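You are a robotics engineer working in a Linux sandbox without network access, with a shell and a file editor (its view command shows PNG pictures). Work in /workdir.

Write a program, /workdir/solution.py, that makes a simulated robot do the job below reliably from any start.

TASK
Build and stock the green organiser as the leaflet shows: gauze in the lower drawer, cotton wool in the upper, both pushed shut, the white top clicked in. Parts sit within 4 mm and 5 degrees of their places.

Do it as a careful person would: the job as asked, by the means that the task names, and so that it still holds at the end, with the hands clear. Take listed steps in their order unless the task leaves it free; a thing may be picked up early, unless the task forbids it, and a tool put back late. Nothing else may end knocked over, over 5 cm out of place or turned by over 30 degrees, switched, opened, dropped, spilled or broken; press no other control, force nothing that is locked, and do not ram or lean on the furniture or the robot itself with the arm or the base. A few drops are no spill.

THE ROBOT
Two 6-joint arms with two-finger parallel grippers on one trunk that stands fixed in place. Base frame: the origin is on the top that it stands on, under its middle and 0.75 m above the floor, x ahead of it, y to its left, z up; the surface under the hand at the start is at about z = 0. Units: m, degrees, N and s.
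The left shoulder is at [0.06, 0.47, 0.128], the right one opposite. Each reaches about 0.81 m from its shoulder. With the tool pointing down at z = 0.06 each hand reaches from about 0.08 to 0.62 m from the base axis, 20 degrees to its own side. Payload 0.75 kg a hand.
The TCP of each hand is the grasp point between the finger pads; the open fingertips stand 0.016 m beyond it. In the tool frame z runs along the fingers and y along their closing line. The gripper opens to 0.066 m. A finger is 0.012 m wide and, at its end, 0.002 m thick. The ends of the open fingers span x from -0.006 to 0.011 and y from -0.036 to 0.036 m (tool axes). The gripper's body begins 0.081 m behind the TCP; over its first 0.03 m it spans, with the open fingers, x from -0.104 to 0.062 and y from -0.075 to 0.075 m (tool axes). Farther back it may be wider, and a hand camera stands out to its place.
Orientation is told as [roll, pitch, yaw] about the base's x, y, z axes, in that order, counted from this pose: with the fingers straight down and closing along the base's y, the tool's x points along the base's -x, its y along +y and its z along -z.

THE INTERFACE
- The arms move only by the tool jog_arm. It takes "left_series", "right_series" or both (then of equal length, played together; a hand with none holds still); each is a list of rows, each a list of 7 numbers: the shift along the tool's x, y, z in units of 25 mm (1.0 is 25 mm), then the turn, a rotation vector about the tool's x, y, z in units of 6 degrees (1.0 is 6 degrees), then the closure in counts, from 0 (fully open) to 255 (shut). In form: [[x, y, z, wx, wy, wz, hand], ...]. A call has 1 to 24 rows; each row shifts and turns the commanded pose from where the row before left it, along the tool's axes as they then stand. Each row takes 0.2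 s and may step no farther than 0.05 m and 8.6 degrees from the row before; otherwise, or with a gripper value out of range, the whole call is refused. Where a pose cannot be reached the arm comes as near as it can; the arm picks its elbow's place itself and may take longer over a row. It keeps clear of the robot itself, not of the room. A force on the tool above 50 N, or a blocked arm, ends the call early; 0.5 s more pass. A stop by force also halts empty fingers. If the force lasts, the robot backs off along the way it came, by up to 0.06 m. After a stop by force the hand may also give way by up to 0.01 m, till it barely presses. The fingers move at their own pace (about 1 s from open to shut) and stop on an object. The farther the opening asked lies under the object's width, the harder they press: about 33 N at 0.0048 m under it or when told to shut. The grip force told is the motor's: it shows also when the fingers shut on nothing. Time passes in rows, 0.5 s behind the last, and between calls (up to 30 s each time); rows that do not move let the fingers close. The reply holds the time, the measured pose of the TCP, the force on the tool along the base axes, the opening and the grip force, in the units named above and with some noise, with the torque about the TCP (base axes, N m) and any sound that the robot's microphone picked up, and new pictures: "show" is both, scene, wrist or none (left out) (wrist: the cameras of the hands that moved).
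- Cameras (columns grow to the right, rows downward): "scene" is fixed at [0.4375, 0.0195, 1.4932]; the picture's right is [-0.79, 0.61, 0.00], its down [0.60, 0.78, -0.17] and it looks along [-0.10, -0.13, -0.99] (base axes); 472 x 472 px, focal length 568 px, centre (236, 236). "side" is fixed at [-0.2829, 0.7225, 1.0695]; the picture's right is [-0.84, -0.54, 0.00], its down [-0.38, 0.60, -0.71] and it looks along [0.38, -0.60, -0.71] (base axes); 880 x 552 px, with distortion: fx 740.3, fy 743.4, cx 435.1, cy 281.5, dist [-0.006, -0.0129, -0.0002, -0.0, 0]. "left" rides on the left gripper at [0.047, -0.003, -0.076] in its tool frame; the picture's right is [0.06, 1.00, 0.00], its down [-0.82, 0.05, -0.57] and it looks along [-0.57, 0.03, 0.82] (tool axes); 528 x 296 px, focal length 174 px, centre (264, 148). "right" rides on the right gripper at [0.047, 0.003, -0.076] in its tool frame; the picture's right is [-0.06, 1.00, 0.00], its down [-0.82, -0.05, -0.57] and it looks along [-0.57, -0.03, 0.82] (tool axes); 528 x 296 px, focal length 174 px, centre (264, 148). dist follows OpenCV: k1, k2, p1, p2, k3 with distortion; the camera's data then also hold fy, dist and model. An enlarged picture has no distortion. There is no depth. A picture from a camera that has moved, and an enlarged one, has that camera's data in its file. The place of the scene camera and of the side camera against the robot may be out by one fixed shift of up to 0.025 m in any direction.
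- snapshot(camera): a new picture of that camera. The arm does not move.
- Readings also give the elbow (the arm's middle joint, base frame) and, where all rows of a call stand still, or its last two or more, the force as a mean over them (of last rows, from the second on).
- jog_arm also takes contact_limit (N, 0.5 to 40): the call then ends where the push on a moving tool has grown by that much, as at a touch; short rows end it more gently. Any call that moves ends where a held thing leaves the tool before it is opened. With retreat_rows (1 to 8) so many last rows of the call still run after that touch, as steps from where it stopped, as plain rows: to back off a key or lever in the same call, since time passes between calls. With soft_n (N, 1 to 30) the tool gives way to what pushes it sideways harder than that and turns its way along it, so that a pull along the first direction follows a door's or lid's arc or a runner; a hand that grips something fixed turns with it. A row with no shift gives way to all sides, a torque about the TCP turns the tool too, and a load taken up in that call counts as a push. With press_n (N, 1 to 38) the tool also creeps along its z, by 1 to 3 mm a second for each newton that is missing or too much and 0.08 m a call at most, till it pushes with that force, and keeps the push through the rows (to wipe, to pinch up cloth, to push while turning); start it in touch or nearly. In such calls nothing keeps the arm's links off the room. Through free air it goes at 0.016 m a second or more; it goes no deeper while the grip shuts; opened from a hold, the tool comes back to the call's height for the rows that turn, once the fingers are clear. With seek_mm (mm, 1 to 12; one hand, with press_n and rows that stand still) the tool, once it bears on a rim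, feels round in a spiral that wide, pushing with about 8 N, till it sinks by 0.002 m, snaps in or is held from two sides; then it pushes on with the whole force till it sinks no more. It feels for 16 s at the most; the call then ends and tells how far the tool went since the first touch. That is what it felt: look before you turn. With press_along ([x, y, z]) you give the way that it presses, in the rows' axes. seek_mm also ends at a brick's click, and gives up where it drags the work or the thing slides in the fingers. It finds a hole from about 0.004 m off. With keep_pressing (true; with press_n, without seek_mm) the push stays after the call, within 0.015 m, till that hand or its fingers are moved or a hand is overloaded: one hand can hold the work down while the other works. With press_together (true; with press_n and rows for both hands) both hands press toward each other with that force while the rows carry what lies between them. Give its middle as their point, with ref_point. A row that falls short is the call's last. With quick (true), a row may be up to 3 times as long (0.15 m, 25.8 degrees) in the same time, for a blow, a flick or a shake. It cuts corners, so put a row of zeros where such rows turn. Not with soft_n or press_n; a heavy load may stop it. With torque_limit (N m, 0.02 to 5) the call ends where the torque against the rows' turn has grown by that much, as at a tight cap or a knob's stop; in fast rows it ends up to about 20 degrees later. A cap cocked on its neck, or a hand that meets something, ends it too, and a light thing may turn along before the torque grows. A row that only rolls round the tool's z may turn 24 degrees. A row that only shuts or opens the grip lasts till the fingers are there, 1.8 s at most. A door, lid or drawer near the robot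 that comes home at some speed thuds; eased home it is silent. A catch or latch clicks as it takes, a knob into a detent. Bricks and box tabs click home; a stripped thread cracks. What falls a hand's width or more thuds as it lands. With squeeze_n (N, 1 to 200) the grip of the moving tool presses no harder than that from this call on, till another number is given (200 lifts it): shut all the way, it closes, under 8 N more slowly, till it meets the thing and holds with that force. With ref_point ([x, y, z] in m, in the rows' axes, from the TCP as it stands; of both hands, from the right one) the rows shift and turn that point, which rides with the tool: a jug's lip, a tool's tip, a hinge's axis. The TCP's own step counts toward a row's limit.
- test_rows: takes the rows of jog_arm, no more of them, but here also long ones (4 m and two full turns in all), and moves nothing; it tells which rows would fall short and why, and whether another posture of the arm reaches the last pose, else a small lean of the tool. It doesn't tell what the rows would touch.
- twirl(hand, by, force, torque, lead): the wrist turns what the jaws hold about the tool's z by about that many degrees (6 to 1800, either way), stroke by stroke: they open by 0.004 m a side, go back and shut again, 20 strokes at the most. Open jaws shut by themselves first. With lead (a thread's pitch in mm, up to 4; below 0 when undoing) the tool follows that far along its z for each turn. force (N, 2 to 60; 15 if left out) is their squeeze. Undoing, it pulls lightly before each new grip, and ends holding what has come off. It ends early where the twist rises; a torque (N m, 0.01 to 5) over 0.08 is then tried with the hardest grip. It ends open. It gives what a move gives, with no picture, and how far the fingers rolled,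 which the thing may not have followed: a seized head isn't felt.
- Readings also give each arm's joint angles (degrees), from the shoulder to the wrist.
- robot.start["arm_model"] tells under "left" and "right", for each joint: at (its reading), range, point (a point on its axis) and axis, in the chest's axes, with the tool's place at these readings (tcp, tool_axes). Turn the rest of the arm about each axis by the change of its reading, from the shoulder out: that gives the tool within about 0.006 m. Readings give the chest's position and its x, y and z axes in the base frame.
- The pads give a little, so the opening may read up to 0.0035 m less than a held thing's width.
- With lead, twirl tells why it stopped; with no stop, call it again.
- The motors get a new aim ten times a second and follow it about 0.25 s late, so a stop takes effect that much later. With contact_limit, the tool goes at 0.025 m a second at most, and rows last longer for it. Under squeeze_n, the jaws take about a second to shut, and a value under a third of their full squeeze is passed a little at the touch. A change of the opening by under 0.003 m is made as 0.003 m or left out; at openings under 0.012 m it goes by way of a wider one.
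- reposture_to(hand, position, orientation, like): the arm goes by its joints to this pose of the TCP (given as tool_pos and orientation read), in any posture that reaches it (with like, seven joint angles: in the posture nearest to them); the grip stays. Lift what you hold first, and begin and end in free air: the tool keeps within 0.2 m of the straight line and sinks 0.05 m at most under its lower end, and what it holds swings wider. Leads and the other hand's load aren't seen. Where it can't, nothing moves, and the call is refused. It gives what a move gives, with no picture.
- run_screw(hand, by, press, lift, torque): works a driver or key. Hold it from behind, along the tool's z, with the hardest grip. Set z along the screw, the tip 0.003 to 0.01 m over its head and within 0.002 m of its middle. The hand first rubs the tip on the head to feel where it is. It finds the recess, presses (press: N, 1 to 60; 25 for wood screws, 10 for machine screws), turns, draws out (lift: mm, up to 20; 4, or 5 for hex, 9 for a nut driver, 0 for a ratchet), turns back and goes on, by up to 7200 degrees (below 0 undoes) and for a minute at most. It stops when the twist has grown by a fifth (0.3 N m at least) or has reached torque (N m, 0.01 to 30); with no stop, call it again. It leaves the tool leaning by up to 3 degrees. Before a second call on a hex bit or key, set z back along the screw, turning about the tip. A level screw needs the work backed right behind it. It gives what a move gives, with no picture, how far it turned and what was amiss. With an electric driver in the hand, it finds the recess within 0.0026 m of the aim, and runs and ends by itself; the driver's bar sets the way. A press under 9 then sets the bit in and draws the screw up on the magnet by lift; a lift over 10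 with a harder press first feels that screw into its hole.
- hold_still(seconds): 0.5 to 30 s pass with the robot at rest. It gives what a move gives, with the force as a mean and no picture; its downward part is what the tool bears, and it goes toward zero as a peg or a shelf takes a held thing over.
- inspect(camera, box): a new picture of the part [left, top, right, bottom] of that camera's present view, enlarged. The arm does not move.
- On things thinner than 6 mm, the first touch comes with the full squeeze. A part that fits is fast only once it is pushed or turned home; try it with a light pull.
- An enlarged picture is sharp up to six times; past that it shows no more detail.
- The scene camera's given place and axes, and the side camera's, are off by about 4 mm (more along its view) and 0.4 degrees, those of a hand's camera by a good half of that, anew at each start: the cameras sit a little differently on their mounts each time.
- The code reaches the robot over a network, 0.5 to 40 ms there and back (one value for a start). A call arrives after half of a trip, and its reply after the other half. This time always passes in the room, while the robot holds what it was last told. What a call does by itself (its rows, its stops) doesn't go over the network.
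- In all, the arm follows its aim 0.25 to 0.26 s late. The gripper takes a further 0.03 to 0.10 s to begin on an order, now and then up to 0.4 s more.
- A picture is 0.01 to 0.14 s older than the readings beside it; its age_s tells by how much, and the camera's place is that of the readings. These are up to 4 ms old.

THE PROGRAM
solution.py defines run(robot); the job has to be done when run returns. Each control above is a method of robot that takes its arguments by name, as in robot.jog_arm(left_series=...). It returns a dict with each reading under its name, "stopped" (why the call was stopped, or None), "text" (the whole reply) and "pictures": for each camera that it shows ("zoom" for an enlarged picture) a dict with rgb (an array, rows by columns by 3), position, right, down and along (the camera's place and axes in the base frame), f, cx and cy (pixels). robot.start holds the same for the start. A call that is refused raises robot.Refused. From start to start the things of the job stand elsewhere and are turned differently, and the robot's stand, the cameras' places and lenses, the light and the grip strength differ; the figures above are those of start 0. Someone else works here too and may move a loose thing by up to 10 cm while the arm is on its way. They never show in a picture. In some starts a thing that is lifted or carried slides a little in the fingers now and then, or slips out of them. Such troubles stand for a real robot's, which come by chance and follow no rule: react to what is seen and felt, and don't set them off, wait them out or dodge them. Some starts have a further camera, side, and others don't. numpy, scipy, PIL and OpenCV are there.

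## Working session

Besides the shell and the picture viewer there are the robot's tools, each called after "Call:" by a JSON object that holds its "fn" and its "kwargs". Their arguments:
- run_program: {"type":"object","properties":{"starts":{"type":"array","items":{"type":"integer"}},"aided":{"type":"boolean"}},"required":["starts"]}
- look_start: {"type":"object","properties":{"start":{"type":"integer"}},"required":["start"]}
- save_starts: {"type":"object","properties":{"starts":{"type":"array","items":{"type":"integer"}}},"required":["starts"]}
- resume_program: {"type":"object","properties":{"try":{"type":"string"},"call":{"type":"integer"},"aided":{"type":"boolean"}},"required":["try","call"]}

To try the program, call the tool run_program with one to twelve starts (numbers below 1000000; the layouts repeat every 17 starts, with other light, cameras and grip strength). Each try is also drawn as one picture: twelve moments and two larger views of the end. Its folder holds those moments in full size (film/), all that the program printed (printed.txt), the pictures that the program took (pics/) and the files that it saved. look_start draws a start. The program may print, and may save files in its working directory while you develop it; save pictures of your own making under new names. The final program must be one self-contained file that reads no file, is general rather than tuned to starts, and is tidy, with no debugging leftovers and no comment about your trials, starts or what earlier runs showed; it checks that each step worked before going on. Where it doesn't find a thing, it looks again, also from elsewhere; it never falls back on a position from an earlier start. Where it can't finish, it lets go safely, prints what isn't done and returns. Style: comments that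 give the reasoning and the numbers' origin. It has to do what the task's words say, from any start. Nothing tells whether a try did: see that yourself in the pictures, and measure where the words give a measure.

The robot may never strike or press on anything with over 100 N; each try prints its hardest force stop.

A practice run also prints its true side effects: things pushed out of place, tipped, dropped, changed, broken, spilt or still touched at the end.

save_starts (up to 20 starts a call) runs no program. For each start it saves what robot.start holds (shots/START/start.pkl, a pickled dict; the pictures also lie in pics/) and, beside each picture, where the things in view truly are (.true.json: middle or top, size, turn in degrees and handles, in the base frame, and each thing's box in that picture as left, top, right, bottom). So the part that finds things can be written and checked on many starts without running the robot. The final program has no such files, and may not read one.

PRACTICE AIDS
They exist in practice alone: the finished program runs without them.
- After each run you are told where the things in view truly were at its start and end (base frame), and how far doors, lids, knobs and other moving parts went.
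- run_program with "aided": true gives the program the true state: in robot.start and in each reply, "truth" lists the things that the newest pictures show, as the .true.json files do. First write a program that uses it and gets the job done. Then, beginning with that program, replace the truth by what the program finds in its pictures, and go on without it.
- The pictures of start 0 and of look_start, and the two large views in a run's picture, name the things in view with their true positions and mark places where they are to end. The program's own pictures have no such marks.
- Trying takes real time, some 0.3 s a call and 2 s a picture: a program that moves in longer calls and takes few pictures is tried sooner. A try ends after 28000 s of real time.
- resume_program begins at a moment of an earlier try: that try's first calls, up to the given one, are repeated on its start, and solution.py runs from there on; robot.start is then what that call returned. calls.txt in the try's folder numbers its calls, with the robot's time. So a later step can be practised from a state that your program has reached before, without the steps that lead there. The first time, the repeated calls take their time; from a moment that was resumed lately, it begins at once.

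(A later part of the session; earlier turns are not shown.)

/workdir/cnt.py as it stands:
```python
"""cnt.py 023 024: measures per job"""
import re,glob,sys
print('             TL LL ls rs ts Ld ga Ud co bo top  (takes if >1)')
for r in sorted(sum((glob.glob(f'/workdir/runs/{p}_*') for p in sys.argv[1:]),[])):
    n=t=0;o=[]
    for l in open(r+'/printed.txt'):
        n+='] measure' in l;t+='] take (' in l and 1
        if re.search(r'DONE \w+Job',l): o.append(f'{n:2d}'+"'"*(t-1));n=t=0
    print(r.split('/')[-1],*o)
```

Call:
{"fn": "run_program", "kwargs": {"starts": [134,105,106,108,112,113,114,115,116,121], "aided": true}}

```text
start 134: the program ran to its end; ended at 1129 s after 667 calls; force stops 0; side effects: none; picture: runs/025_start134/film.png
truly, at the start (base frame, m): green organiser shell middle [0.386, -0.1, 0.051], turned -85.0 degrees; tall long divider middle [0.396, -0.393, 0.041], turned -86.0 degrees; low long divider middle [0.334, -0.398, 0.029], turned -86.0 degrees; tall short divider middle [0.278, -0.477, 0.038], turned -86.0 degrees; low short divider middle [0.267, -0.325, 0.027], turned -86.0 degrees; low short divider middle [0.273, -0.4, 0.027], turned -86.0 degrees; surgical spirit bottle middle [0.209, -0.365, 0.057], turned 46.0 degrees; green drawer middle [0.167, 0.205, 0.026], turned 148.0 degrees; green drawer middle [0.177, 0.023, 0.023], turned 85.0 degrees; gauze pack middle [0.537, 0.068, 0.011], turned -38.0 degrees; folded cotton wool middle [0.387, 0.096, 0.018], turned 144.0 degrees; organiser top middle [0.508, -0.366, 0.013], turned 14.0 degrees; binder clip middle [0.322, -0.53, 0.394], turned -5.0 degrees; binder clip jaw middle [0.321, -0.537, 0.402], turned to -0.0 degrees (shut 0.0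, open 40.0); glue stick middle [0.308, -0.613, 0.432], turned -175.0 degrees; white plastic pouch middle [0.293, 0.401, 0.001]
truly, at the end (base frame, m): green organiser shell middle [0.388, -0.101, 0.051], turned -85.0 degrees; tall long divider middle [0.413, -0.148, 0.035], turned 95.0 degrees; low long divider middle [0.366, -0.152, 0.023], turned 95.0 degrees; tall short divider middle [0.445, -0.146, 0.032], turned 5.0 degrees; low short divider middle [0.336, -0.128, 0.021], turned -175.0 degrees; low short divider middle [0.34, -0.182, 0.021], turned 5.0 degrees; surgical spirit bottle middle [0.45, -0.187, 0.06], turned 139.0 degrees; green drawer middle [0.373, -0.019, 0.07], turned -85.0 degrees; green drawer middle [0.372, -0.019, 0.02], turned -85.0 degrees; gauze pack middle [0.376, -0.022, 0.012], turned -84.0 degrees; folded cotton wool middle [0.377, -0.015, 0.065], turned -86.0 degrees; organiser top middle [0.381, -0.017, 0.108], turned 95.0 degrees; white plastic pouch middle [0.293, 0.401, 0.001]; clear tape middle [0.297, 0.334, 0.004]; drawer board middle [0.333, 0.177, 0.0], turned -85.0 degrees; upper organiser drawer middle [0.676, 0.18, 0.062], slid to 0.0 (shut 0.0, open 0.13)
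truly, parts that move: binder clip jaw turns from 0 (shut) to 40 (open) degrees: -0 at the start, -0 to -0 on the way, -0 at the end; upper organiser drawer slides from 0 (shut) to 130 (open) mm: 0 at the start, 0 to 0 on the way, 0 at the end; lower organiser drawer slides from 0 (shut) to 130 (open) mm: 1.5 at the start, 1.5 to 1.5 on the way, 1.5 at the end

start 105: the program ran to its end; ended at 1153 s after 735 calls; force stops 0; side effects: none; picture: runs/025_start105/film.png
truly, at the start (base frame, m): green organiser shell middle [0.419, -0.051, 0.055], turned -88.0 degrees; tall long divider middle [0.364, -0.351, 0.045], turned -90.0 degrees; low long divider middle [0.301, -0.35, 0.033], turned -91.0 degrees; tall short divider middle [0.239, -0.425, 0.042], turned -91.0 degrees; low short divider middle [0.24, -0.272, 0.031], turned -91.0 degrees; low short divider middle [0.24, -0.348, 0.031], turned -91.0 degrees; surgical spirit bottle middle [0.362, -0.242, 0.07], turned 6.0 degrees; green drawer middle [0.261, 0.222, 0.03], turned 91.0 degrees; green drawer middle [0.206, -0.068, 0.021], turned 9.0 degrees; gauze pack middle [0.501, 0.169, 0.02], turned 59.0 degrees; folded cotton wool middle [0.498, 0.308, 0.022], turned 82.0 degrees; organiser top middle [0.482, -0.418, 0.017], turned 154.0 degrees; binder clip middle [0.311, -0.477, 0.396], turned -8.0 degrees; binder clip jaw middle [0.31, -0.483, 0.404], turned to -0.0 degrees (shut 0.0, open 40.0); divider board middle [0.368, -0.351, 0.011], turned -91.0 degrees; oil dropper bottle middle [0.444, -0.554, 0.426], turned -170.0 degrees
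truly, at the end (base frame, m): green organiser shell middle [0.422, -0.049, 0.055], turned -87.0 degrees; tall long divider middle [0.446, -0.097, 0.039], turned 93.0 degrees; low long divider middle [0.399, -0.1, 0.027], turned -87.0 degrees; tall short divider middle [0.478, -0.096, 0.036], turned 3.0 degrees; low short divider middle [0.368, -0.074, 0.024], turned -177.0 degrees; low short divider middle [0.371, -0.129, 0.024], turned -177.0 degrees; surgical spirit bottle middle [0.481, -0.137, 0.064], turned 29.0 degrees; green drawer middle [0.409, 0.036, 0.074], turned -87.0 degrees; green drawer middle [0.409, 0.034, 0.024], turned -87.0 degrees; gauze pack middle [0.417, 0.036, 0.016], turned 93.0 degrees; folded cotton wool middle [0.421, 0.034, 0.069], turned 94.0 degrees; organiser top middle [0.418, 0.035, 0.113], turned -87.0 degrees; white plastic pouch middle [0.319, 0.454, 0.005]; clear tape middle [0.321, 0.388, 0.008]; drawer board middle [0.375, 0.241, 0.003], turned -87.0 degrees; upper organiser drawer middle [0.693, 0.217, 0.064], slid to 0.0 (shut 0.0, open 0.127)
truly, parts that move: binder clip jaw turns from 0 (shut) to 40 (open) degrees: -0 at the start, -0 to -0 on the way, -0 at the end; upper organiser drawer slides from 0 (shut) to 127 (open) mm: 0 at the start, 0 to 0 on the way, 0 at the end; lower organiser drawer slides from 0 (shut) to 127 (open) mm: 1.5 at the start, 1.5 to 1.5 on the way, 1.5 at the end

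start 106: the program ran to its end; ended at 1143 s after 719 calls; force stops 0; side effects: none; picture: runs/025_start106/film.png
truly, at the start (base frame, m): green organiser shell middle [0.36, -0.057, 0.05], turned -86.0 degrees; tall long divider middle [0.326, -0.351, 0.041], turned -86.0 degrees; low long divider middle [0.271, -0.355, 0.029], turned -86.0 degrees; tall short divider middle [0.22, -0.426, 0.038], turned -86.0 degrees; low short divider middle [0.21, -0.288, 0.028], turned -86.0 degrees; low short divider middle [0.215, -0.357, 0.028], turned -86.0 degrees; surgical spirit bottle middle [0.457, -0.243, 0.063], turned 3.0 degrees; green drawer middle [0.316, 0.279, 0.028], turned -93.0 degrees; green drawer middle [0.134, 0.017, 0.019], turned -22.0 degrees; gauze pack middle [0.494, 0.291, 0.018], turned 74.0 degrees; folded cotton wool middle [0.338, 0.153, 0.02], turned 163.0 degrees; organiser top middle [0.438, -0.367, 0.015], turned 78.0 degrees; divider board middle [0.331, -0.351, 0.009], turned -86.0 degrees; drawer board middle [0.385, 0.218, 0.003], turned -93.0 degrees; binder clip middle [0.275, -0.498, 0.396], turned -10.0 degrees; binder clip jaw middle [0.273, -0.505, 0.404], turned to -0.0 degrees (shut 0.0, open 40.0)
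truly, at the end (base frame, m): green organiser shell middle [0.363, -0.056, 0.05], turned -86.0 degrees; tall long divider middle [0.385, -0.1, 0.035], turned -86.0 degrees; low long divider middle [0.342, -0.103, 0.024], turned -86.0 degrees; tall short divider middle [0.413, -0.098, 0.032], turned 4.0 degrees; low short divider middle [0.314, -0.08, 0.022], turned 4.0 degrees; low short divider middle [0.318, -0.129, 0.022], turned 4.0 degrees; surgical spirit bottle middle [0.417, -0.136, 0.058], turned 66.0 degrees; green drawer middle [0.35, 0.02, 0.067], turned -86.0 degrees; green drawer middle [0.349, 0.019, 0.022], turned -85.0 degrees; gauze pack middle [0.355, 0.02, 0.015], turned 94.0 degrees; folded cotton wool middle [0.355, 0.02, 0.062], turned -86.0 degrees; organiser top middle [0.358, 0.02, 0.102], turned -86.0 degrees; clear tape middle [0.323, 0.365, 0.008]; white plastic pouch middle [0.324, 0.432, 0.005]; drawer board middle [0.385, 0.218, 0.003], turned -93.0 degrees; upper organiser drawer middle [0.687, 0.175, 0.062], slid to -0.0 (shut 0.0, open 0.122)
truly, parts that move: binder clip jaw turns from 0 (shut) to 40 (open) degrees: -0 at the start, -0 to -0 on the way, -0 at the end; upper organiser drawer slides from 0 (shut) to 122 (open) mm: -0 at the start, -0 to -0 on the way, -0 at the end; lower organiser drawer slides from 0 (shut) to 122 (open) mm: 1.4 at the start, 1.4 to 1.4 on the way, 1.4 at the end

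start 108: the program ran to its end; ended at 1538 s after 968 calls; force stops 0; side effects: none; picture: runs/025_start108/film.png
truly, at the start (base frame, m): green organiser shell middle [0.402, -0.008, 0.047], turned -85.0 degrees; tall long divider middle [0.39, -0.319, 0.037], turned -91.0 degrees; low long divider middle [0.329, -0.318, 0.025], turned -91.0 degrees; tall short divider middle [0.268, -0.39, 0.034], turned -91.0 degrees; low short divider middle [0.27, -0.24, 0.023], turned -91.0 degrees; low short divider middle [0.269, -0.314, 0.023], turned -91.0 degrees; surgical spirit bottle middle [0.526, -0.091, 0.052], turned 155.0 degrees; green drawer middle [0.226, 0.316, 0.022], turned -85.0 degrees; green drawer middle [0.324, 0.201, 0.022], turned -90.0 degrees; gauze pack middle [0.231, 0.047, 0.002], turned 5.0 degrees; folded cotton wool middle [0.449, 0.307, 0.014], turned -3.0 degrees; organiser top middle [0.488, -0.375, 0.009], turned 171.0 degrees; binder clip middle [0.327, -0.444, 0.389], turned -5.0 degrees; binder clip jaw middle [0.326, -0.451, 0.396], turned to -0.0 degrees (shut 0.0, open 40.0); drawer board middle [0.311, 0.263, -0.004], turned -85.0 degrees; glue stick middle [0.315, -0.528, 0.433], turned -175.0 degrees
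truly, at the end (base frame, m): green organiser shell middle [0.325, -0.034, 0.047], turned -151.0 degrees; tall long divider middle [0.291, -0.075, 0.031], turned 29.0 degrees; low long divider middle [0.269, -0.035, 0.019], turned 29.0 degrees; tall short divider middle [0.306, -0.102, 0.028], turned -61.0 degrees; low short divider middle [0.279, 0.003, 0.017], turned 118.0 degrees; low short divider middle [0.232, -0.022, 0.017], turned -62.0 degrees; surgical spirit bottle middle [0.562, -0.126, 0.01], turned -4.0 degrees; green drawer middle [0.394, 0.013, 0.065], turned -151.0 degrees; green drawer middle [0.392, 0.013, 0.016], turned -151.0 degrees; gauze pack middle [0.403, -0.012, 0.008], turned -150.0 degrees; folded cotton wool middle [0.398, 0.006, 0.06], turned 29.0 degrees; organiser top middle [0.491, -0.375, 0.009], turned 171.0 degrees; divider board middle [0.398, -0.319, 0.003], turned -91.0 degrees; drawer board middle [0.311, 0.263, -0.004], turned -85.0 degrees; binder clip middle [0.327, -0.444, 0.389], turned -5.0 degrees; binder clip jaw middle [0.326, -0.451, 0.396], turned to -0.0 degrees (shut 0.0, open 40.0)
truly, parts that move: binder clip jaw turns from 0 (shut) to 40 (open) degrees: -0 at the start, -0 to -0 on the way, -0 at the end; upper organiser drawer slides from 0 (shut) to 129 (open) mm: 0 at the start, 0 to 0 on the way, 0 at the end; lower organiser drawer slides from 0 (shut) to 129 (open) mm: 1.5 at the start, 1.5 to 1.5 on the way, 1.5 at the end

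start 112: the program ran to its end; ended at 1106 s after 722 calls; force stops 0; side effects: none; picture: runs/025_start112/film.png
truly, at the start (base frame, m): green organiser shell middle [0.372, -0.062, 0.048], turned -88.0 degrees; tall long divider middle [0.395, -0.394, 0.039], turned -75.0 degrees; low long divider middle [0.343, -0.408, 0.027], turned -75.0 degrees; tall short divider middle [0.307, -0.488, 0.036], turned -75.0 degrees; low short divider middle [0.271, -0.355, 0.026], turned -75.0 degrees; low short divider middle [0.289, -0.421, 0.026], turned -75.0 degrees; surgical spirit bottle middle [0.501, -0.043, 0.053], turned -103.0 degrees; green drawer middle [0.259, 0.255, 0.026], turned -85.0 degrees; green drawer middle [0.212, 0.094, 0.026], turned 9.0 degrees; gauze pack middle [0.416, 0.157, 0.017], turned 14.0 degrees; folded cotton wool middle [0.52, 0.256, 0.017], turned -147.0 degrees; organiser top middle [0.488, -0.397, 0.014], turned 15.0 degrees; binder clip middle [0.323, -0.513, 0.395], turned -5.0 degrees; binder clip jaw middle [0.322, -0.52, 0.403], turned to -0.0 degrees (shut 0.0, open 40.0); divider board middle [0.401, -0.392, 0.008], turned -75.0 degrees; oil dropper bottle middle [0.46, -0.584, 0.429], turned -167.0 degrees
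truly, at the end (base frame, m): green organiser shell middle [0.387, -0.066, 0.048], turned -91.0 degrees; tall long divider middle [0.406, -0.112, 0.033], turned 89.0 degrees; low long divider middle [0.364, -0.112, 0.022], turned -91.0 degrees; tall short divider middle [0.435, -0.112, 0.03], turned -1.0 degrees; low short divider middle [0.337, -0.086, 0.02], turned -1.0 degrees; low short divider middle [0.337, -0.136, 0.02], turned -1.0 degrees; surgical spirit bottle middle [0.435, -0.15, 0.056], turned -118.0 degrees; green drawer middle [0.381, 0.01, 0.065], turned -91.0 degrees; green drawer middle [0.38, 0.008, 0.02], turned -91.0 degrees; gauze pack middle [0.386, 0.01, 0.013], turned -90.0 degrees; folded cotton wool middle [0.391, 0.008, 0.06], turned -90.0 degrees; organiser top middle [0.388, 0.009, 0.1], turned 90.0 degrees; upper organiser drawer middle [0.67, 0.2, 0.063], slid to 0.0 (shut 0.0, open 0.128); lower organiser drawer middle [0.668, 0.199, 0.014], slid to 0.0015 (shut 0.0, open 0.128); drawer board middle [0.343, 0.199, 0.002], turned -85.0 degrees; clear tape middle [0.29, 0.35, 0.006]
truly, parts that move: binder clip jaw turns from 0 (shut) to 40 (open) degrees: -0 at the start, -0 to -0 on the way, -0 at the end; upper organiser drawer slides from 0 (shut) to 128 (open) mm: 0 at the start, 0 to 0 on the way, 0 at the end; lower organiser drawer slides from 0 (shut) to 128 (open) mm: 1.5 at the start, 1.5 to 1.5 on the way, 1.5 at the end

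start 113: the program ran to its end; ended at 960 s after 633 calls; force stops 0; side effects: none; picture: runs/025_start113/film.png
truly, at the start (base frame, m): green organiser shell middle [0.402, -0.09, 0.056], turned -93.0 degrees; tall long divider middle [0.329, -0.369, 0.046], turned -94.0 degrees; low long divider middle [0.267, -0.365, 0.033], turned -94.0 degrees; tall short divider middle [0.2, -0.436, 0.042], turned -94.0 degrees; low short divider middle [0.21, -0.283, 0.031], turned -94.0 degrees; low short divider middle [0.205, -0.359, 0.031], turned -94.0 degrees; surgical spirit bottle middle [0.477, -0.271, 0.071], turned -85.0 degrees; green drawer middle [0.283, 0.257, 0.03], turned -97.0 degrees; green drawer middle [0.269, 0.141, 0.03], turned -97.0 degrees; gauze pack middle [0.499, 0.121, 0.019], turned 12.0 degrees; folded cotton wool middle [0.529, 0.273, 0.021], turned -2.0 degrees; organiser top middle [0.449, -0.407, 0.018], turned 31.0 degrees; binder clip middle [0.268, -0.512, 0.398], turned -13.0 degrees; binder clip jaw middle [0.266, -0.519, 0.406], turned to -0.0 degrees (shut 0.0, open 40.0); white plastic pouch middle [0.356, 0.415, 0.006]; clear tape middle [0.352, 0.349, 0.008]
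truly, at the end (base frame, m): green organiser shell middle [0.413, -0.089, 0.056], turned -94.0 degrees; tall long divider middle [0.43, -0.139, 0.039], turned -94.0 degrees; low long divider middle [0.383, -0.136, 0.027], turned -94.0 degrees; tall short divider middle [0.461, -0.142, 0.036], turned -4.0 degrees; low short divider middle [0.357, -0.107, 0.025], turned 177.0 degrees; low short divider middle [0.353, -0.162, 0.025], turned -3.0 degrees; surgical spirit bottle middle [0.46, -0.185, 0.065], turned -45.0 degrees; green drawer middle [0.41, -0.005, 0.075], turned -94.0 degrees; green drawer middle [0.41, -0.003, 0.024], turned -94.0 degrees; gauze pack middle [0.417, -0.004, 0.017], turned 86.0 degrees; folded cotton wool middle [0.413, -0.004, 0.069], turned 86.0 degrees; organiser top middle [0.419, -0.005, 0.115], turned 86.0 degrees; clear tape middle [0.352, 0.349, 0.008]; white plastic pouch middle [0.356, 0.415, 0.006]; drawer board middle [0.354, 0.189, 0.004], turned -97.0 degrees
truly, parts that move: binder clip jaw turns from 0 (shut) to 40 (open) degrees: -0 at the start, -0 to -0 on the way, -0 at the end; upper organiser drawer slides from 0 (shut) to 121 (open) mm: -0 at the start, -0 to -0 on the way, -0 at the end; lower organiser drawer slides from 0 (shut) to 121 (open) mm: 1.4 at the start, 1.4 to 1.4 on the way, 1.4 at the end

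start 114: the program ran to its end; ended at 963 s after 600 calls; force stops 0; side effects: none; picture: runs/025_start114/film.png
truly, at the start (base frame, m): green organiser shell middle [0.408, -0.106, 0.049], turned -104.0 degrees; tall long divider middle [0.346, -0.375, 0.04], turned -97.0 degrees; low long divider middle [0.292, -0.368, 0.029], turned -97.0 degrees; tall short divider middle [0.228, -0.428, 0.037], turned -97.0 degrees; low short divider middle [0.245, -0.292, 0.027], turned -97.0 degrees; low short divider middle [0.237, -0.36, 0.027], turned -97.0 degrees; surgical spirit bottle middle [0.196, -0.024, 0.054], turned -29.0 degrees; green drawer middle [0.282, 0.255, 0.027], turned -94.0 degrees; green drawer middle [0.171, 0.136, 0.026], turned 79.0 degrees; gauze pack middle [0.525, 0.095, 0.016], turned 127.0 degrees; folded cotton wool middle [0.529, 0.26, 0.019], turned 60.0 degrees; organiser top middle [0.054, -0.22, 0.006], turned 174.0 degrees; drawer board middle [0.355, 0.185, 0.002], turned -94.0 degrees; divider board middle [0.351, -0.376, 0.009], turned -97.0 degrees; organiser leaflet middle [0.651, -0.283, 0.132], turned -93.0 degrees; clear tape middle [0.351, 0.349, 0.007]
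truly, at the end (base frame, m): green organiser shell middle [0.464, -0.148, 0.049], turned -111.0 degrees; tall long divider middle [0.466, -0.197, 0.034], turned -111.0 degrees; low long divider middle [0.426, -0.181, 0.023], turned 69.0 degrees; tall short divider middle [0.492, -0.208, 0.031], turned -21.0 degrees; low short divider middle [0.411, -0.149, 0.021], turned -21.0 degrees; low short divider middle [0.392, -0.195, 0.021], turned -21.0 degrees; surgical spirit bottle middle [0.18, -0.099, 0.054], turned 87.0 degrees; green drawer middle [0.282, 0.255, 0.027], turned -94.0 degrees; green drawer middle [0.175, 0.138, 0.026], turned 80.0 degrees; gauze pack middle [0.525, 0.095, 0.016], turned 127.0 degrees; folded cotton wool middle [0.529, 0.26, 0.019], turned 60.0 degrees; organiser top middle [0.054, -0.22, 0.006], turned 174.0 degrees; divider board middle [0.348, -0.379, 0.009], turned -98.0 degrees
truly, parts that move: upper organiser drawer slides from 0 (shut) to 124 (open) mm: -0 at the start, -0 to -0 on the way, -0 at the end; lower organiser drawer slides from 0 (shut) to 124 (open) mm: 1.4 at the start, 1.4 to 1.4 on the way, 1.4 at the end

start 115: the program ran to its end; ended at 1091 s after 645 calls; force stops 0; side effects: none; picture: runs/025_start115/film.png
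truly, at the start (base frame, m): green organiser shell middle [0.408, -0.037, 0.047], turned -76.0 degrees; tall long divider middle [0.366, -0.331, 0.038], turned -92.0 degrees; low long divider middle [0.309, -0.329, 0.026], turned -92.0 degrees; tall short divider middle [0.248, -0.398, 0.035], turned -92.0 degrees; low short divider middle [0.253, -0.254, 0.024], turned -92.0 degrees; low short divider middle [0.25, -0.325, 0.024], turned -92.0 degrees; surgical spirit bottle middle [0.286, -0.159, 0.053], turned 5.0 degrees; green drawer middle [0.241, 0.324, 0.024], turned 105.0 degrees; green drawer middle [0.172, 0.183, 0.023], turned -91.0 degrees; gauze pack middle [0.39, 0.186, 0.014], turned 66.0 degrees; folded cotton wool middle [0.519, 0.232, 0.016], turned 147.0 degrees; organiser top middle [0.491, -0.359, 0.011], turned -179.0 degrees; binder clip middle [0.338, -0.444, 0.391], turned -5.0 degrees; binder clip jaw middle [0.337, -0.451, 0.399], turned to -0.0 degrees (shut 0.0, open 40.0); muscle gel tube middle [0.405, -0.521, 0.437], turned -175.0 degrees; glue stick middle [0.325, -0.528, 0.435], turned -175.0 degrees
truly, at the end (base frame, m): green organiser shell middle [0.409, -0.037, 0.047], turned -76.0 degrees; tall long divider middle [0.439, -0.078, 0.032], turned 104.0 degrees; low long divider middle [0.396, -0.088, 0.02], turned -76.0 degrees; tall short divider middle [0.467, -0.071, 0.029], turned 14.0 degrees; low short divider middle [0.363, -0.07, 0.018], turned -166.0 degrees; low short divider middle [0.375, -0.12, 0.018], turned -166.0 degrees; surgical spirit bottle middle [0.48, -0.109, 0.056], turned -97.0 degrees; green drawer middle [0.38, 0.038, 0.065], turned -77.0 degrees; green drawer middle [0.382, 0.037, 0.018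], turned -76.0 degrees; gauze pack middle [0.389, 0.04, 0.01], turned 104.0 degrees; folded cotton wool middle [0.388, 0.039, 0.06], turned 104.0 degrees; organiser top middle [0.39, 0.04, 0.102], turned -76.0 degrees; clear tape middle [0.309, 0.42, 0.003]; white plastic pouch middle [0.304, 0.486, 0.0]; drawer board middle [0.346, 0.268, -0.002], turned -84.0 degrees; upper organiser drawer middle [0.689, 0.264, 0.058], slid to -0.0 (shut 0.0, open 0.124)
truly, parts that move: binder clip jaw turns from 0 (shut) to 40 (open) degrees: -0 at the start, -0 to -0 on the way, -0 at the end; upper organiser drawer slides from 0 (shut) to 124 (open) mm: -0 at the start, -0 to -0 on the way, -0 at the end; lower organiser drawer slides from 0 (shut) to 124 (open) mm: 1.4 at the start, 1.4 to 1.4 on the way, 1.4 at the end

start 116: the program ran to its end; ended at 957 s after 607 calls; force stops 0; side effects: none; picture: runs/025_start116/film.png
truly, at the start (base frame, m): green organiser shell middle [0.381, -0.144, 0.053], turned -92.0 degrees; tall long divider middle [0.336, -0.455, 0.043], turned -103.0 degrees; low long divider middle [0.281, -0.442, 0.032], turned -103.0 degrees; tall short divider middle [0.208, -0.496, 0.04], turned -103.0 degrees; low short divider middle [0.242, -0.358, 0.03], turned -103.0 degrees; low short divider middle [0.226, -0.427, 0.03], turned -103.0 degrees; surgical spirit bottle middle [0.224, -0.243, 0.058], turned 149.0 degrees; green drawer middle [0.314, 0.217, 0.03], turned -92.0 degrees; green drawer middle [0.187, 0.062, 0.028], turned -54.0 degrees; gauze pack middle [0.541, 0.093, 0.02], turned 134.0 degrees; folded cotton wool middle [0.522, 0.219, 0.022], turned 89.0 degrees; organiser top middle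 [0.425, -0.45, 0.017], turned -30.0 degrees; binder clip middle [0.276, -0.567, 0.399], turned -12.0 degrees; binder clip jaw middle [0.274, -0.574, 0.407], turned to -0.0 degrees (shut 0.0, open 40.0); white plastic pouch middle [0.355, 0.361, 0.006]; muscle gel tube middle [0.333, -0.651, 0.451], turned 178.0 degrees
truly, at the end (base frame, m): green organiser shell middle [0.386, -0.144, 0.053], turned -93.0 degrees; tall long divider middle [0.403, -0.192, 0.037], turned 87.0 degrees; low long divider middle [0.359, -0.189, 0.026], turned -93.0 degrees; tall short divider middle [0.432, -0.193, 0.035], turned -3.0 degrees; low short divider middle [0.333, -0.162, 0.024], turned 177.0 degrees; low short divider middle [0.331, -0.214, 0.024], turned -3.0 degrees; surgical spirit bottle middle [0.224, -0.243, 0.058], turned 149.0 degrees; green drawer middle [0.382, -0.066, 0.07], turned -93.0 degrees; green drawer middle [0.382, -0.066, 0.023], turned -93.0 degrees; gauze pack middle [0.391, -0.065, 0.016], turned 87.0 degrees; folded cotton wool middle [0.523, 0.218, 0.022], turned 89.0 degrees; organiser top middle [0.425, -0.45, 0.017], turned -30.0 degrees; binder clip middle [0.276, -0.567, 0.399], turned -12.0 degrees; binder clip jaw middle [0.274, -0.574, 0.407], turned to -0.0 degrees (shut 0.0, open 40.0); muscle gel tube middle [0.333, -0.651, 0.451], turned 178.0 degrees; oil dropper bottle middle [0.403, -0.654, 0.43], turned -174.0 degrees
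truly, parts that move: binder clip jaw turns from 0 (shut) to 40 (open) degrees: -0 at the start, -0 to -0 on the way, -0 at the end; upper organiser drawer slides from 0 (shut) to 127 (open) mm: 0 at the start, 0 to 0 on the way, 0 at the end; lower organiser drawer slides from 0 (shut) to 127 (open) mm: 1.5 at the start, 1.5 to 1.5 on the way, 1.5 at the end

start 121: the program ran to its end; ended at 277 s after 103 calls; force stops 0; side effects: none; picture: runs/025_start121/film.png
truly, at the start (base frame, m): green organiser shell middle [0.427, -0.088, 0.049], turned -81.0 degrees; tall long divider middle [0.416, -0.374, 0.04], turned -75.0 degrees; low long divider middle [0.363, -0.388, 0.028], turned -75.0 degrees; tall short divider middle [0.326, -0.468, 0.037], turned -75.0 degrees; low short divider middle [0.291, -0.334, 0.027], turned -75.0 degrees; low short divider middle [0.309, -0.401, 0.027], turned -75.0 degrees; surgical spirit bottle middle [0.526, -0.541, 0.015], turned 16.0 degrees; green drawer middle [0.239, 0.235, 0.027], turned 58.0 degrees; green drawer middle [0.194, -0.029, 0.018], turned 69.0 degrees; gauze pack middle [0.522, 0.142, 0.018], turned 58.0 degrees; folded cotton wool middle [0.43, 0.263, 0.02], turned 44.0 degrees; organiser top middle [0.072, -0.267, 0.006], turned -15.0 degrees; binder clip middle [0.33, -0.493, 0.395], turned -7.0 degrees; binder clip jaw middle [0.33, -0.5, 0.403], turned to -0.0 degrees (shut 0.0, open 40.0); white plastic pouch middle [0.336, 0.438, 0.004]; glue stick middle [0.314, -0.576, 0.434], turned -177.0 degrees
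truly, at the end (base frame, m): green organiser shell middle [0.427, -0.088, 0.049], turned -81.0 degrees; tall long divider middle [0.416, -0.374, 0.04], turned -75.0 degrees; low long divider middle [0.363, -0.388, 0.028], turned -75.0 degrees; tall short divider middle [0.326, -0.468, 0.037], turned -75.0 degrees; low short divider middle [0.291, -0.334, 0.027], turned -75.0 degrees; low short divider middle [0.309, -0.401, 0.027], turned -75.0 degrees; surgical spirit bottle middle [0.526, -0.541, 0.015], turned 16.0 degrees; green drawer middle [0.239, 0.235, 0.027], turned 58.0 degrees; green drawer middle [0.194, -0.029, 0.018], turned 69.0 degrees; gauze pack middle [0.522, 0.142, 0.018], turned 58.0 degrees; folded cotton wool middle [0.43, 0.263, 0.02], turned 44.0 degrees; organiser top middle [0.072, -0.267, 0.006], turned -15.0 degrees; drawer board middle [0.371, 0.216, 0.003], turned -89.0 degrees; clear tape middle [0.338, 0.371, 0.007]; white plastic pouch middle [0.336, 0.438, 0.004]
truly, parts that move: binder clip jaw turns from 0 (shut) to 40 (open) degrees: -0 at the start, -0 to -0 on the way, -0 at the end; upper organiser drawer slides from 0 (shut) to 127 (open) mm: 0 at the start, 0 to 0 on the way, 0 at the end; lower organiser drawer slides from 0 (shut) to 127 (open) mm: 1.5 at the start, 1.5 to 1.5 on the way, 1.5 at the end
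```

```bash
cd /workdir && cat ev.sh && ./ev.sh 025_start108 025_start114 025_start116 025_start121
```

```text
#!/bin/bash
# events of runs (ALL=1: with DONE lines)
for r in "$@"; do echo "== $r"; grep . /workdir/runs/$r/printed.txt | grep -v '^ ' | grep -v '] fit \|adjust\|] measure\|__init__\|] hover\|roll_call \[\]\|clear_view\|] take\|] plan [A-Za-z]*Job\|] unpack\|examine .* True\|reach_for' | grep -v "${ALL:-do DONE [A-Za-z]*Job}" | sed 's/  */ /g; s/\[ /[/g; s/array//g; s/do DONE [A-Za-z]*Job//; s/ \[(.*//; s/ at \[.* z \[.*//' | uniq | cut -c1-${W:-130}; done
== 025_start108
[201s c47] get_bearings shell err [-3.47 -3.71 0.99 0.16 0.19 1.2 ] 1.111/1.108 room [1.64 -3.37 0.82]
[808s c372] plan SetAside upper drawer left cost [0.68]
[816s c375] plan SetAside upper drawer left cost [0.73]
[846s c394] do DONE SetAside upper drawer 37.8s
[850s c394] plan SetAside gauze right cost [3.24]
[859s c396] plan SetAside gauze right cost [2.02]
[892s c415] do DONE SetAside gauze 41.5s
upper drawer: the upper drawer is not where it should be
upper drawer: the upper drawer does not go in
upper drawer: the upper drawer is not where it should be
[1483s c788] examine upper drawer False at [39. 8.04 6.48] err 1.6s
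[1495s c794] examine upper drawer False at [31.33 8.2 1.78] err 4.3s
[1513s c803] examine upper drawer False at [29.93 5. 1.78] err 3.8s
upper drawer: the shell has moved
[1662s c876] STOPPED stopped in row 5 (left hand): the held thing left the tool; the commanded pose is now the measured one
upper drawer: the left arm was stopped in row 5 (left hand): the held thing left the tool; the commanded pose is now the measured 
[1671s c883] examine shell False at [47.82 0.1 4.8 ] err 6.3s
bottle: the bottle is not where it was
[1789s c955] examine bottle False at [28.02 -15.06 5.45] err 4.1s
bottle: no arm can get there
Stopped, the bottle could not be put in its place. Not done: bottle, top.
[2334s c968] end
== 025_start114
[238s c52] get_bearings shell err [-4.39 -2.32 -3.17 -0.21 0.05 0.86] 1.032/1.017 room [40.29 0.69 0.85]
[957s c376] plan ShiftShell shell right cost [3.46]
[973s c378] plan ShiftShell shell right cost [3.46]
[996s c395] do DONE ShiftShell shell 38.4s
[1004s c395] plan SetAside bottle right cost [0.0]
[1011s c397] plan SetAside bottle right cost [0.0]
[1038s c413] do DONE SetAside bottle 34.2s
lower drawer: the shell has moved
lower drawer: the shell is not where it should be
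lower drawer: the shell has moved
lower drawer: no arm can get there
Stopped, the lower drawer could not be put in its place. Not done: lower drawer, gauze, upper drawer, cotton wool, bottle, top.
[1404s c600] end
== 025_start116
[237s c52] get_bearings shell err [-2.3 0.66 -0.16 0.08 0.04 0.25] 1.061/1.054 room [-3.03 -4.13 -0.07]
[895s c390] plan SetAside gauze left cost [8.21]
[901s c392] plan SetAside gauze left cost [8.21]
[914s c401] STOPPED stopped in row 5 (left hand): the held thing left the tool; the commanded pose is now the measured one
gauze: the left arm was stopped in row 5 (left hand): the held thing left the tool; the commanded pose is now the measured one
[929s c409] plan SetAside gauze left cost [13.09]
[961s c431] do DONE SetAside gauze 66.3s
cotton wool: no arm can get there
Stopped, the cotton wool could not be put in its place. Not done: cotton wool, bottle, top.
[1248s c607] end
== 025_start121
[189s c43] get_bearings shell err [1.75 4.29 2.32 0.17 -0.23 0.71] 1.011/1.021 room [15.01 5.14 -1.27]
[267s c63] examine bottle False at [47.2 22.6 6.02] err 2.8s
[346s c87] examine bottle False at [47.2 22.6 6.02] err 3.7s
[347s c88] examine bottle False at [47.2 22.6 6.02] err 1.5s
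[383s c103] roll_call ['bottle'] 194.4s
Stopped, not found: bottle. Not done: all steps.
[384s c103] end
```

```bash
cd /workdir && ./ev.sh 025_start134 025_start105 025_start106 025_start112 025_start113 025_start115; python3 cnt.py 025
```

```text
== 025_start134
[220s c49] get_bearings shell err [-1.41 4.6 1.97 -0.26 -0. 0.23] 1.123/1.121 room [4.78 -0.18 -0.25]
[883s c368] plan SetAside gauze right cost [6.7]
[884s c368] plan ShiftShell shell right cost [1.95]
[892s c370] plan ShiftShell shell right cost [1.95]
[921s c388] do DONE ShiftShell shell 37.3s
[992s c422] plan ShiftShell shell right cost [3.19]
[996s c424] plan ShiftShell shell right cost [3.19]
[1022s c440] do DONE ShiftShell shell 30.3s
[1421s c658] SOUND heard: snap
The organiser is built and stocked.
[1436s c667] end
== 025_start105
[202s c48] get_bearings shell err [1.51 -1.93 -0.24 0.19 0.22 -1.55] 1.128/1.133 room [-3.22 -2.99 0.57]
[1473s c727] SOUND heard: snap
The organiser is built and stocked.
[1486s c735] end
== 025_start106
[222s c50] get_bearings shell err [-2.1 -0.65 0.58 0.05 0.2 -0.53] 1.009/1.025 room [-3.37 8.88 -0.43]
[1401s c710] SOUND heard: snap
The organiser is built and stocked.
[1413s c719] end
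== 025_start112
[212s c48] get_bearings shell err [1.05 -4.44 2.46 0.12 0.18 0.3 ] 1.010/1.017 room [-6. -2.18 0.28]
[1371s c683] SOUND heard: snap
The organiser is built and stocked.
[1443s c722] end
== 025_start113
[193s c47] get_bearings shell err [-0.72 -0.91 -0.95 -0.29 -0.12 -0.13] 1.125/1.129 room [-3.88 1.14 0.33]
[1254s c626] SOUND heard: snap
The organiser is built and stocked.
[1268s c633] end
== 025_start115
[201s c51] get_bearings shell err [-1.9 0.59 -1.33 -0.19 0.04 0.41] 1.068/1.067 room [0.64 -0.64 0.36]
[1357s c636] SOUND heard: snap
The organiser is built and stocked.
[1373s c645] end
             TL LL ls rs ts Ld ga Ud co bo top  (takes if >1)
025_start105  5  5  5  5  5  7  3  9  4 14''  6
025_start106  5  5  5  5  5  7  3  7  3 13''  7
025_start108  6  6 10'  5  5  7''  3 45'  4
025_start112  5  5 10'  5  4 10  3  7  4  4 10
025_start113  5  5  5  5  4  7  4 10  3  4  7
025_start114  5  5 10'  6  4
025_start115  5  5  5  5  4  7  4  7  3  5  6
025_start116  5  5  5  5  5  7  3' 14
025_start121
025_start134  5  5  5  5  4  7  3'  8'  3  5  6
```

```bash
cd /workdir && cat job.sh; grep . runs/025_start108/printed.txt | grep -v '^ ' | awk '/plan DrawerJob upper/{f=1} f' | grep -v '] fit \|adjust\|clear_view' | sed 's/  */ /g; s/\[ /[/g; s/array//g' | cut -c1-210 | head -70
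```

```text
#!/bin/bash
# job.sh run 'pattern of plan line' : measures of that job
awk "/plan $2/{p=1} p; /DONE [A-Za-z]*Job/{p=0}" /workdir/runs/$1/printed.txt | grep -v "${3:-] fit}\|roll_call \[\]\|__init__" | sed 's/  */ /g; s/\[ /[/g; s/ cam \[[^]]*\]//; s/ z \[[0-9., -]*\] shell.*//; s/ sd .*//; s/ at \[.* z / z /; s/ x \[.*//; s/^\[[0-9]*s //; s/measure //' | cut -c1-130
[1079s c514] plan DrawerJob upper drawer right cost [0.9] at [45.51 -55.57 35.35] z [0. 0. -1.] x [-0. -1. 0.] end [-74.35 -60.7 46. ] 2.3s
[1094s c525] take ('width', 0.0021, 32.8) 15.2s
[1114s c533] __init__ [-158.63 115.6 220.53] 9.1s
[1118s c535] measure [-75.34 -163.96 113.62 -0.13 -0.39 -0.15] cam [0.34 0.54 -0.74 -0.02 -0.11 0.05] ERR [0.65 60.68 16.97] yaw -0.2 tilt 1 z [0.099, 0.145] shell [0.406, -0.006, 0.047] -84.0 4.2s
[1126s c540] measure [-75.15 -179.39 56.35 -8.24 -0.66 -1.34] cam [0.67 -1.09 -0.46 0.05 -0.05 0.62] ERR [-2.34 46.98 4.03] yaw -1.3 tilt 1 z [0.05, 0.095] shell [0.406, -0.006, 0.047] -84.0 5.2s
upper drawer: the upper drawer is not where it should be
[1139s c549] roll_call [] 5.6s
[1144s c550] __init__ [-158.83 116.67 220.01] 2.6s
[1149s c552] measure [-72.61 -163.55 113.99 0.5 -0.3 0.47] cam [0.6 -0.17 -0.3 0.04 -0.05 0.21] ERR [-1.65 47.39 11.31] yaw -1.5 tilt 8 z [0.093, 0.164] shell [0.406, -0.006, 0.047] -84.0 4.3s
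[1160s c557] measure [-68.87 -151.22 69.4 18.75 0.45 2.01] cam [0.65 4.53 0.15 -0.09 0.01 -0.97] ERR [5.27 56.47 1.51] yaw 1.0 tilt 8 z [0.051, 0.119] shell [0.406, -0.006, 0.047] -84.0 8.7s
[1172s c563] measure [-80.93 -183.77 63.62 -18.38 0.18 -1.88] cam [0.76 -1.21 -0.58 0.07 -0.08 0.35] ERR [-1.25 28.26 -1.62] yaw -0.9 tilt 11 z [0.046, 0.125] shell [0.406, -0.006, 0.047] -84.0 8.4s
[1182s c572] measure [-73.69 -176.9 44.49 6.74 0.07 0.82] cam [2.13 -0.06 2.27 0.21 0.29 0.1 ] ERR [0.07 -1.21 0.19] yaw -0.2 tilt 7 z [0.029, 0.094] shell [0.406, -0.006, 0.047] -84.0 3.5s
[1194s c581] measure [-73.3 -155.46 51.2 0.23 0.28 0.68] cam [2.46 -0.57 2.14 0.23 0.32 0.09] ERR [-0.28 -2.03 -0.45] yaw -0.3 tilt 0 z [0.048, 0.092] shell [0.406, -0.006, 0.047] -84.0 7.2s
[1205s c587] measure [-75.49 -137.64 48.49 0.57 -0.03 0.06] cam [1.84 -1.08 0.52 0.2 0.38 -0.08] ERR [-0.6 1.32 1.5 ] yaw 0.1 tilt 0 z [0.044, 0.087] shell [0.406, -0.006, 0.047] -84.0 7.5s
[1215s c592] measure [-73.87 -155.66 46.61 -0.1 -0.02 0.54] cam [2.51 -0.49 1.68 0.27 0.44 0. ] ERR [0.05 -1.24 -0.51] yaw 0.5 tilt 0 z [0.043, 0.087] shell [0.406, -0.006, 0.047] -84.0 7.4s
[1223s c598] measure [-75.4 -153.69 50.9 0.42 0.08 0.14] cam [2.44 -0.52 1.64 0.27 0.41 0.01] ERR [-0.87 -1.34 0.2 ] yaw 0.1 tilt 0 z [0.047, 0.092] shell [0.406, -0.006, 0.047] -84.0 5.9s
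[1233s c605] measure [-75.25 -139.82 48.24 0.73 0.05 0.34] cam [1.9 -1. 0.4 0.25 0.47 -0.13] ERR [-1.06 0.92 1.2 ] yaw 0.3 tilt 0 z [0.043, 0.087] shell [0.406, -0.006, 0.047] -84.0 5.7s
[1243s c610] measure [-75.48 -155.97 45.83 0.15 -0.44 0.01] cam [2.46 -0.61 1.38 0.25 0.5 -0.02] ERR [-0.86 -0.78 -0.41] yaw 0.0 tilt 1 z [0.041, 0.086] shell [0.406, -0.006, 0.047] -84.0 6.4s
[1251s c617] measure [-74.94 -155.84 50.95 0.47 -1.05 -0.71] cam [2.51 -0.61 1.64 0.27 0.5 0.05] ERR [-0.68 -1.75 0.24] yaw 0.3 tilt 1 z [0.046, 0.093] shell [0.406, -0.006, 0.047] -84.0 4.4s
[1261s c627] measure [-73.83 -139.14 51.4 0.58 -0.03 0.19] cam [1.26 -1.24 0.14 0.24 0.55 -0.09] ERR [1.37 0.64 1.73] yaw 0.2 tilt 0 z [0.047, 0.09] shell [0.408, -0.006, 0.047] -84.0 4.4s
[1268s c632] measure [-73.3 -152.94 49.39 1.1 -0.98 0.78] cam [1.33 -1.27 -0.17 0.28 0.63 -0.13] ERR [1.35 1.22 1.44] yaw 0.8 tilt 1 z [0.043, 0.089] shell [0.408, -0.006, 0.047] -84.0 5.4s
[1280s c642] measure [-74.82 -140.68 49.47 0.21 0.37 0.71] cam [1.07 -1.27 -0.18 0.26 0.72 -0.12] ERR [-1.29 1.41 1.63] yaw -0.3 tilt 0 z [0.044, 0.089] shell [0.408, -0.005, 0.047] -85.0 4.9s
[1286s c647] measure [-73.07 -158.22 49.69 -1.5 -0.2 0.53] cam [1.95 -0.84 0.9 0.29 0.75 0.01] ERR [-1.17 -1.24 0.07] yaw -0.5 tilt 2 z [0.044, 0.093] shell [0.408, -0.005, 0.047] -85.0 3.7s
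upper drawer: the upper drawer does not go in
[1289s c649] roll_call [] 2.6s
[1294s c651] __init__ [-162.57 107.88 220.84] 1.2s
[1302s c653] measure [-74.52 -164.28 113.78 -0.18 0.05 0.13] cam [0.87 -0.5 0.1 0.14 0.49 0.01] ERR [-0.04 -0.68 0.16] yaw 0.1 tilt 0 z [0.117, 0.161] shell [0.408, -0.005, 0.047] -85.0 8.2s
[1311s c658] measure [-76.28 -164.72 75.89 0.23 0.28 -0.28] cam [1.19 -0.31 1.17 0.25 0.51 0.17] ERR [-0.97 -1.41 -0. ] yaw -0.3 tilt 0 z [0.075, 0.12] shell [0.408, -0.005, 0.047] -85.0 5.1s
[1317s c663] measure [-74.62 -154.61 51.73 0.34 0.15 0.19] cam [1.09 -0.33 1.3 0.26 0.51 0.13] ERR [-1.06 -1.08 0.12] yaw 0.2 tilt 0 z [0.048, 0.093] shell [0.408, -0.005, 0.047] -85.0 5.3s
[1331s c673] measure [-75.27 -138.22 49.03 0.89 -0.01 0.17] cam [0.43 -1.04 0.07 0.25 0.55 -0.06] ERR [-0.17 1.72 1.06] yaw 0.2 tilt 0 z [0.044, 0.088] shell [0.409, -0.005, 0.047] -85.0 6.9s
[1338s c678] measure [-74.03 -152.33 48.83 0.98 -0.25 0.31] cam [0.64 -1.45 0.08 0.31 0.67 -0.13] ERR [-0.55 1.2 0.82] yaw 0.3 tilt 0 z [0.043, 0.088] shell [0.409, -0.005, 0.047] -85.0 5.1s
[1348s c686] measure [-75.59 -139.96 49.36 0.22 0.35 0.17] cam [0.27 -1.3 -0.15 0.27 0.68 -0.13] ERR [0.69 0.95 1.5 ] yaw 0.2 tilt 0 z [0.044, 0.088] shell [0.409, -0.005, 0.047] -85.0 5.5s
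[1355s c691] measure [-73.8 -152.87 45.63 -0.38 -0.07 0.03] cam [-0.68 -0.77 0.95 0.24 0.49 0.26] ERR [0.83 2.02 0.43] yaw 0.0 tilt 0 z [0.041, 0.085] shell [0.409, -0.005, 0.047] -85.0 4.8s
[1362s c698] measure [-74.87 -158.7 50.64 0.37 0.14 0.22] cam [0.8 -0.44 1.36 0.24 0.58 0.13] ERR [1. -1.83 -0.09] yaw 0.2 tilt 0 z [0.047, 0.091] shell [0.409, -0.005, 0.047] -85.0 3.9s
[1372s c707] measure [-73.82 -153.83 51.97 -0.45 0.46 0.46] cam [0.95 -0.51 1.68 0.27 0.56 0.13] ERR [0.87 -1.01 -0.51] yaw 0.5 tilt 1 z [0.048, 0.093] shell [0.409, -0.005, 0.047] -85.0 5.5s
[1382s c715] measure [-75.66 -138.21 48.85 0.26 0.18 0.01] cam [0.37 -1.13 0.15 0.22 0.56 -0.03] ERR [0.35 0.88 0.94] yaw 0.0 tilt 0 z [0.044, 0.088] shell [0.409, -0.004, 0.047] -85.0 4.8s
[1389s c720] measure [-74.14 -155.03 49.45 -0.76 0.61 0.08] cam [0.98 -0.69 1.53 0.24 0.67 0.04] ERR [0.54 -2.22 -0.28] yaw 0.1 tilt 1 z [0.044, 0.091] shell [0.409, -0.004, 0.047] -85.0 4.9s
[1396s c725] measure [-75.28 -154.2 53.1 -0.67 0.76 -0.03] cam [0.95 -0.52 1.53 0.27 0.58 0.12] ERR [0.31 -1.41 -0.24] yaw -0.0 tilt 1 z [0.049, 0.095] shell [0.409, -0.004, 0.047] -85.0 5.6s
[1409s c735] measure [-74.29 -138.11 48.63 0.65 0.38 0.3 ] cam [0.18 -1.14 0.32 0.21 0.61 -0.02] ERR [-0.84 2.29 1.64] yaw -0.7 tilt 0 z [0.043, 0.088] shell [0.41, -0.004, 0.047] -86.0 5.5s
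[1415s c740] measure [-71.18 -156.08 48.64 -0.95 -0.29 0.51] cam [0.82 -0.87 1.36 0.24 0.67 0.06] ERR [-1.42 0.24 -0.16] yaw -0.5 tilt 1 z [0.043, 0.09] shell [0.41, -0.004, 0.047] -86.0 4.6s
upper drawer: the upper drawer does not go in
[1418s c742] roll_call [] 2.9s
[1423s c744] __init__ [-162.55 106.12 219.13] 1.1s
[1428s c746] measure [-73.03 -165.54 113.81 -0.3 -0.38 0.04] cam [0.35 -0.43 0.4 0.14 0.45 -0. ] ERR [-0.87 -0.69 0.19] yaw 0.0 tilt 1 z [0.116, 0.161] shell [0.41, -0.004, 0.047] -86.0 4.3s
[1433s c751] measure [-74.21 -165.8 71.83 -0.14 -0.02 -0.25] cam [0.61 -0.39 1.61 0.26 0.51 0.21] ERR [-1.08 -1.11 -0.48] yaw -0.2 tilt 0 z [0.071, 0.114] shell [0.41, -0.004, 0.047] -86.0 2.6s
[1439s c757] measure [-72.59 -154.07 51.89 -0.18 -0.37 0.65] cam [0.55 -0.66 1.75 0.26 0.5 0.12] ERR [-1.15 0.04 -0.64] yaw -0.3 tilt 1 z [0.048, 0.093] shell [0.41, -0.004, 0.047] -86.0 3.4s
[1450s c767] measure [-73.66 -139.08 49.34 0.53 -0.03 0.36] cam [-0.17 -1.11 0.72 0.27 0.54 -0.05] ERR [-0.29 1.26 1.45] yaw -0.6 tilt 0 z [0.045, 0.088] shell [0.41, -0.004, 0.047] -86.0 4.4s
[1456s c772] measure [-72.63 -155.22 50.61 -0.45 -0.4 0.78] cam [0.34 -0.79 1.52 0.27 0.59 0.04] ERR [-1.18 -1.13 -0.02] yaw -0.2 tilt 1 z [0.046, 0.092] shell [0.41, -0.004, 0.047] -86.0 3.9s
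[1463s c778] measure [-75.51 -138.52 48.6 0.33 -0.07 0.1 ] cam [-0.11 -1.22 0.7 0.26 0.61 -0.07] ERR [-0.53 -0.17 0.65] yaw 0.1 tilt 0 z [0.044, 0.088] shell [0.41, -0.004, 0.047] -86.0 4.4s
upper drawer: the upper drawer is not where it should be
[1483s c788] examine upper drawer False at [39. 8.04 6.48] err 1.6s
[1495s c794] examine upper drawer False at [31.33 8.2 1.78] err 4.3s
[1513s c803] examine upper drawer False at [29.93 5. 1.78] err 3.8s
[1546s c816] examine upper drawer True at [31.33 8.2 1.78] err [-8. -119. 9.] 3.4s
[1546s c816] roll_call [] 66.9s
[1548s c816] plan DrawerJob upper drawer left cost [0.74] at [-45.51 -55.57 35.35] z [0. 0. -1.] x [-0. -1. 0.] end [-74.35 -60.7 46. ] 1.5s
[1565s c824] take ('width', 0.0022, 32.7) 17.8s
[1583s c830] __init__ [41.89 -285.95 182.11] 10.2s
[1585s c832] measure [-29.72 -208.16 115.51 0.37 -0.03 15.74] cam [-0.68 0.23 -3.41 0.83 0.81 0.35] ERR [-0.81 8.23 -6.98] yaw 1.7 tilt 8 z [0.114, 0.183] shell [0.482, -0.004, 0.047] -103.0 2.1s
upper drawer: the shell has moved
[1588s c834] roll_call [] 3.5s
[1600s c840] __init__ [55.56 -252.43 175.31] 7.0s
[1602s c842] measure [-72.96 -168.68 115.74 0.27 -0.15 -0.22] cam [-3.97 -2. -0.42 -0.42 -0.37 -0.84] ERR [-0.69 3.94 -8.72] yaw 0.8 tilt 9 z [0.115, 0.185] shell [0.482, -0.004, 0.047] -103.0 2.0s
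[1609s c847] measure [-74.16 -167.33 79.05 -8.55 0.13 -0.31] cam [-1.24 -2.14 -0.41 -0.69 -0.34 -0.95] ERR [-1.77 3.74 -1.72] yaw 0.7 tilt 9 z [0.068, 0.138] shell [0.482, -0.004, 0.047] -103.0 5.0s
[1616s c852] measure [-73.03 -155.61 52.03 -0.27 -0.14 -0.14] cam [0.48 -1.85 -0.35 -0.95 -0.38 -0.93] ERR [-1.05 2.18 -1.47] yaw 0.9 tilt 0 z [0.05, 0.094] shell [0.482, -0.004, 0.047] -103.0 4.7s
[1629s c862] measure [-74.84 -139.87 46.77 0.14 -0.01 -0.19] cam [2.06 -1.39 -0.75 -0.99 -0.27 -0.75] ERR [-0.69 0.56 -1.36] yaw -0.2 tilt 0 z [0.044, 0.088] shell [0.482, -0.004, 0.047] -103.0 5.5s
[1641s c869] measure [-74.19 -60.2 46.86 0.13 0.09 0.34] cam [1.98 0.07 -1.24 -0.6 -0.38 -0.42] ERR [-1. 0.58 -0.27] yaw 0.3 tilt 0 z [0.044, 0.087] shell [0.482, -0.004, 0.047] -103.0 4.5s
[1662s c876] STOPPED stopped in row 5 (left hand): the held thing left the tool; the commanded pose is now the measured one
upper drawer: the left arm was stopped in row 5 (left hand): the held thing left the tool; the commanded pose is now the measured one
[1671s c883] examine shell False at [47.82 0.1 4.8 ] err 6.3s
```

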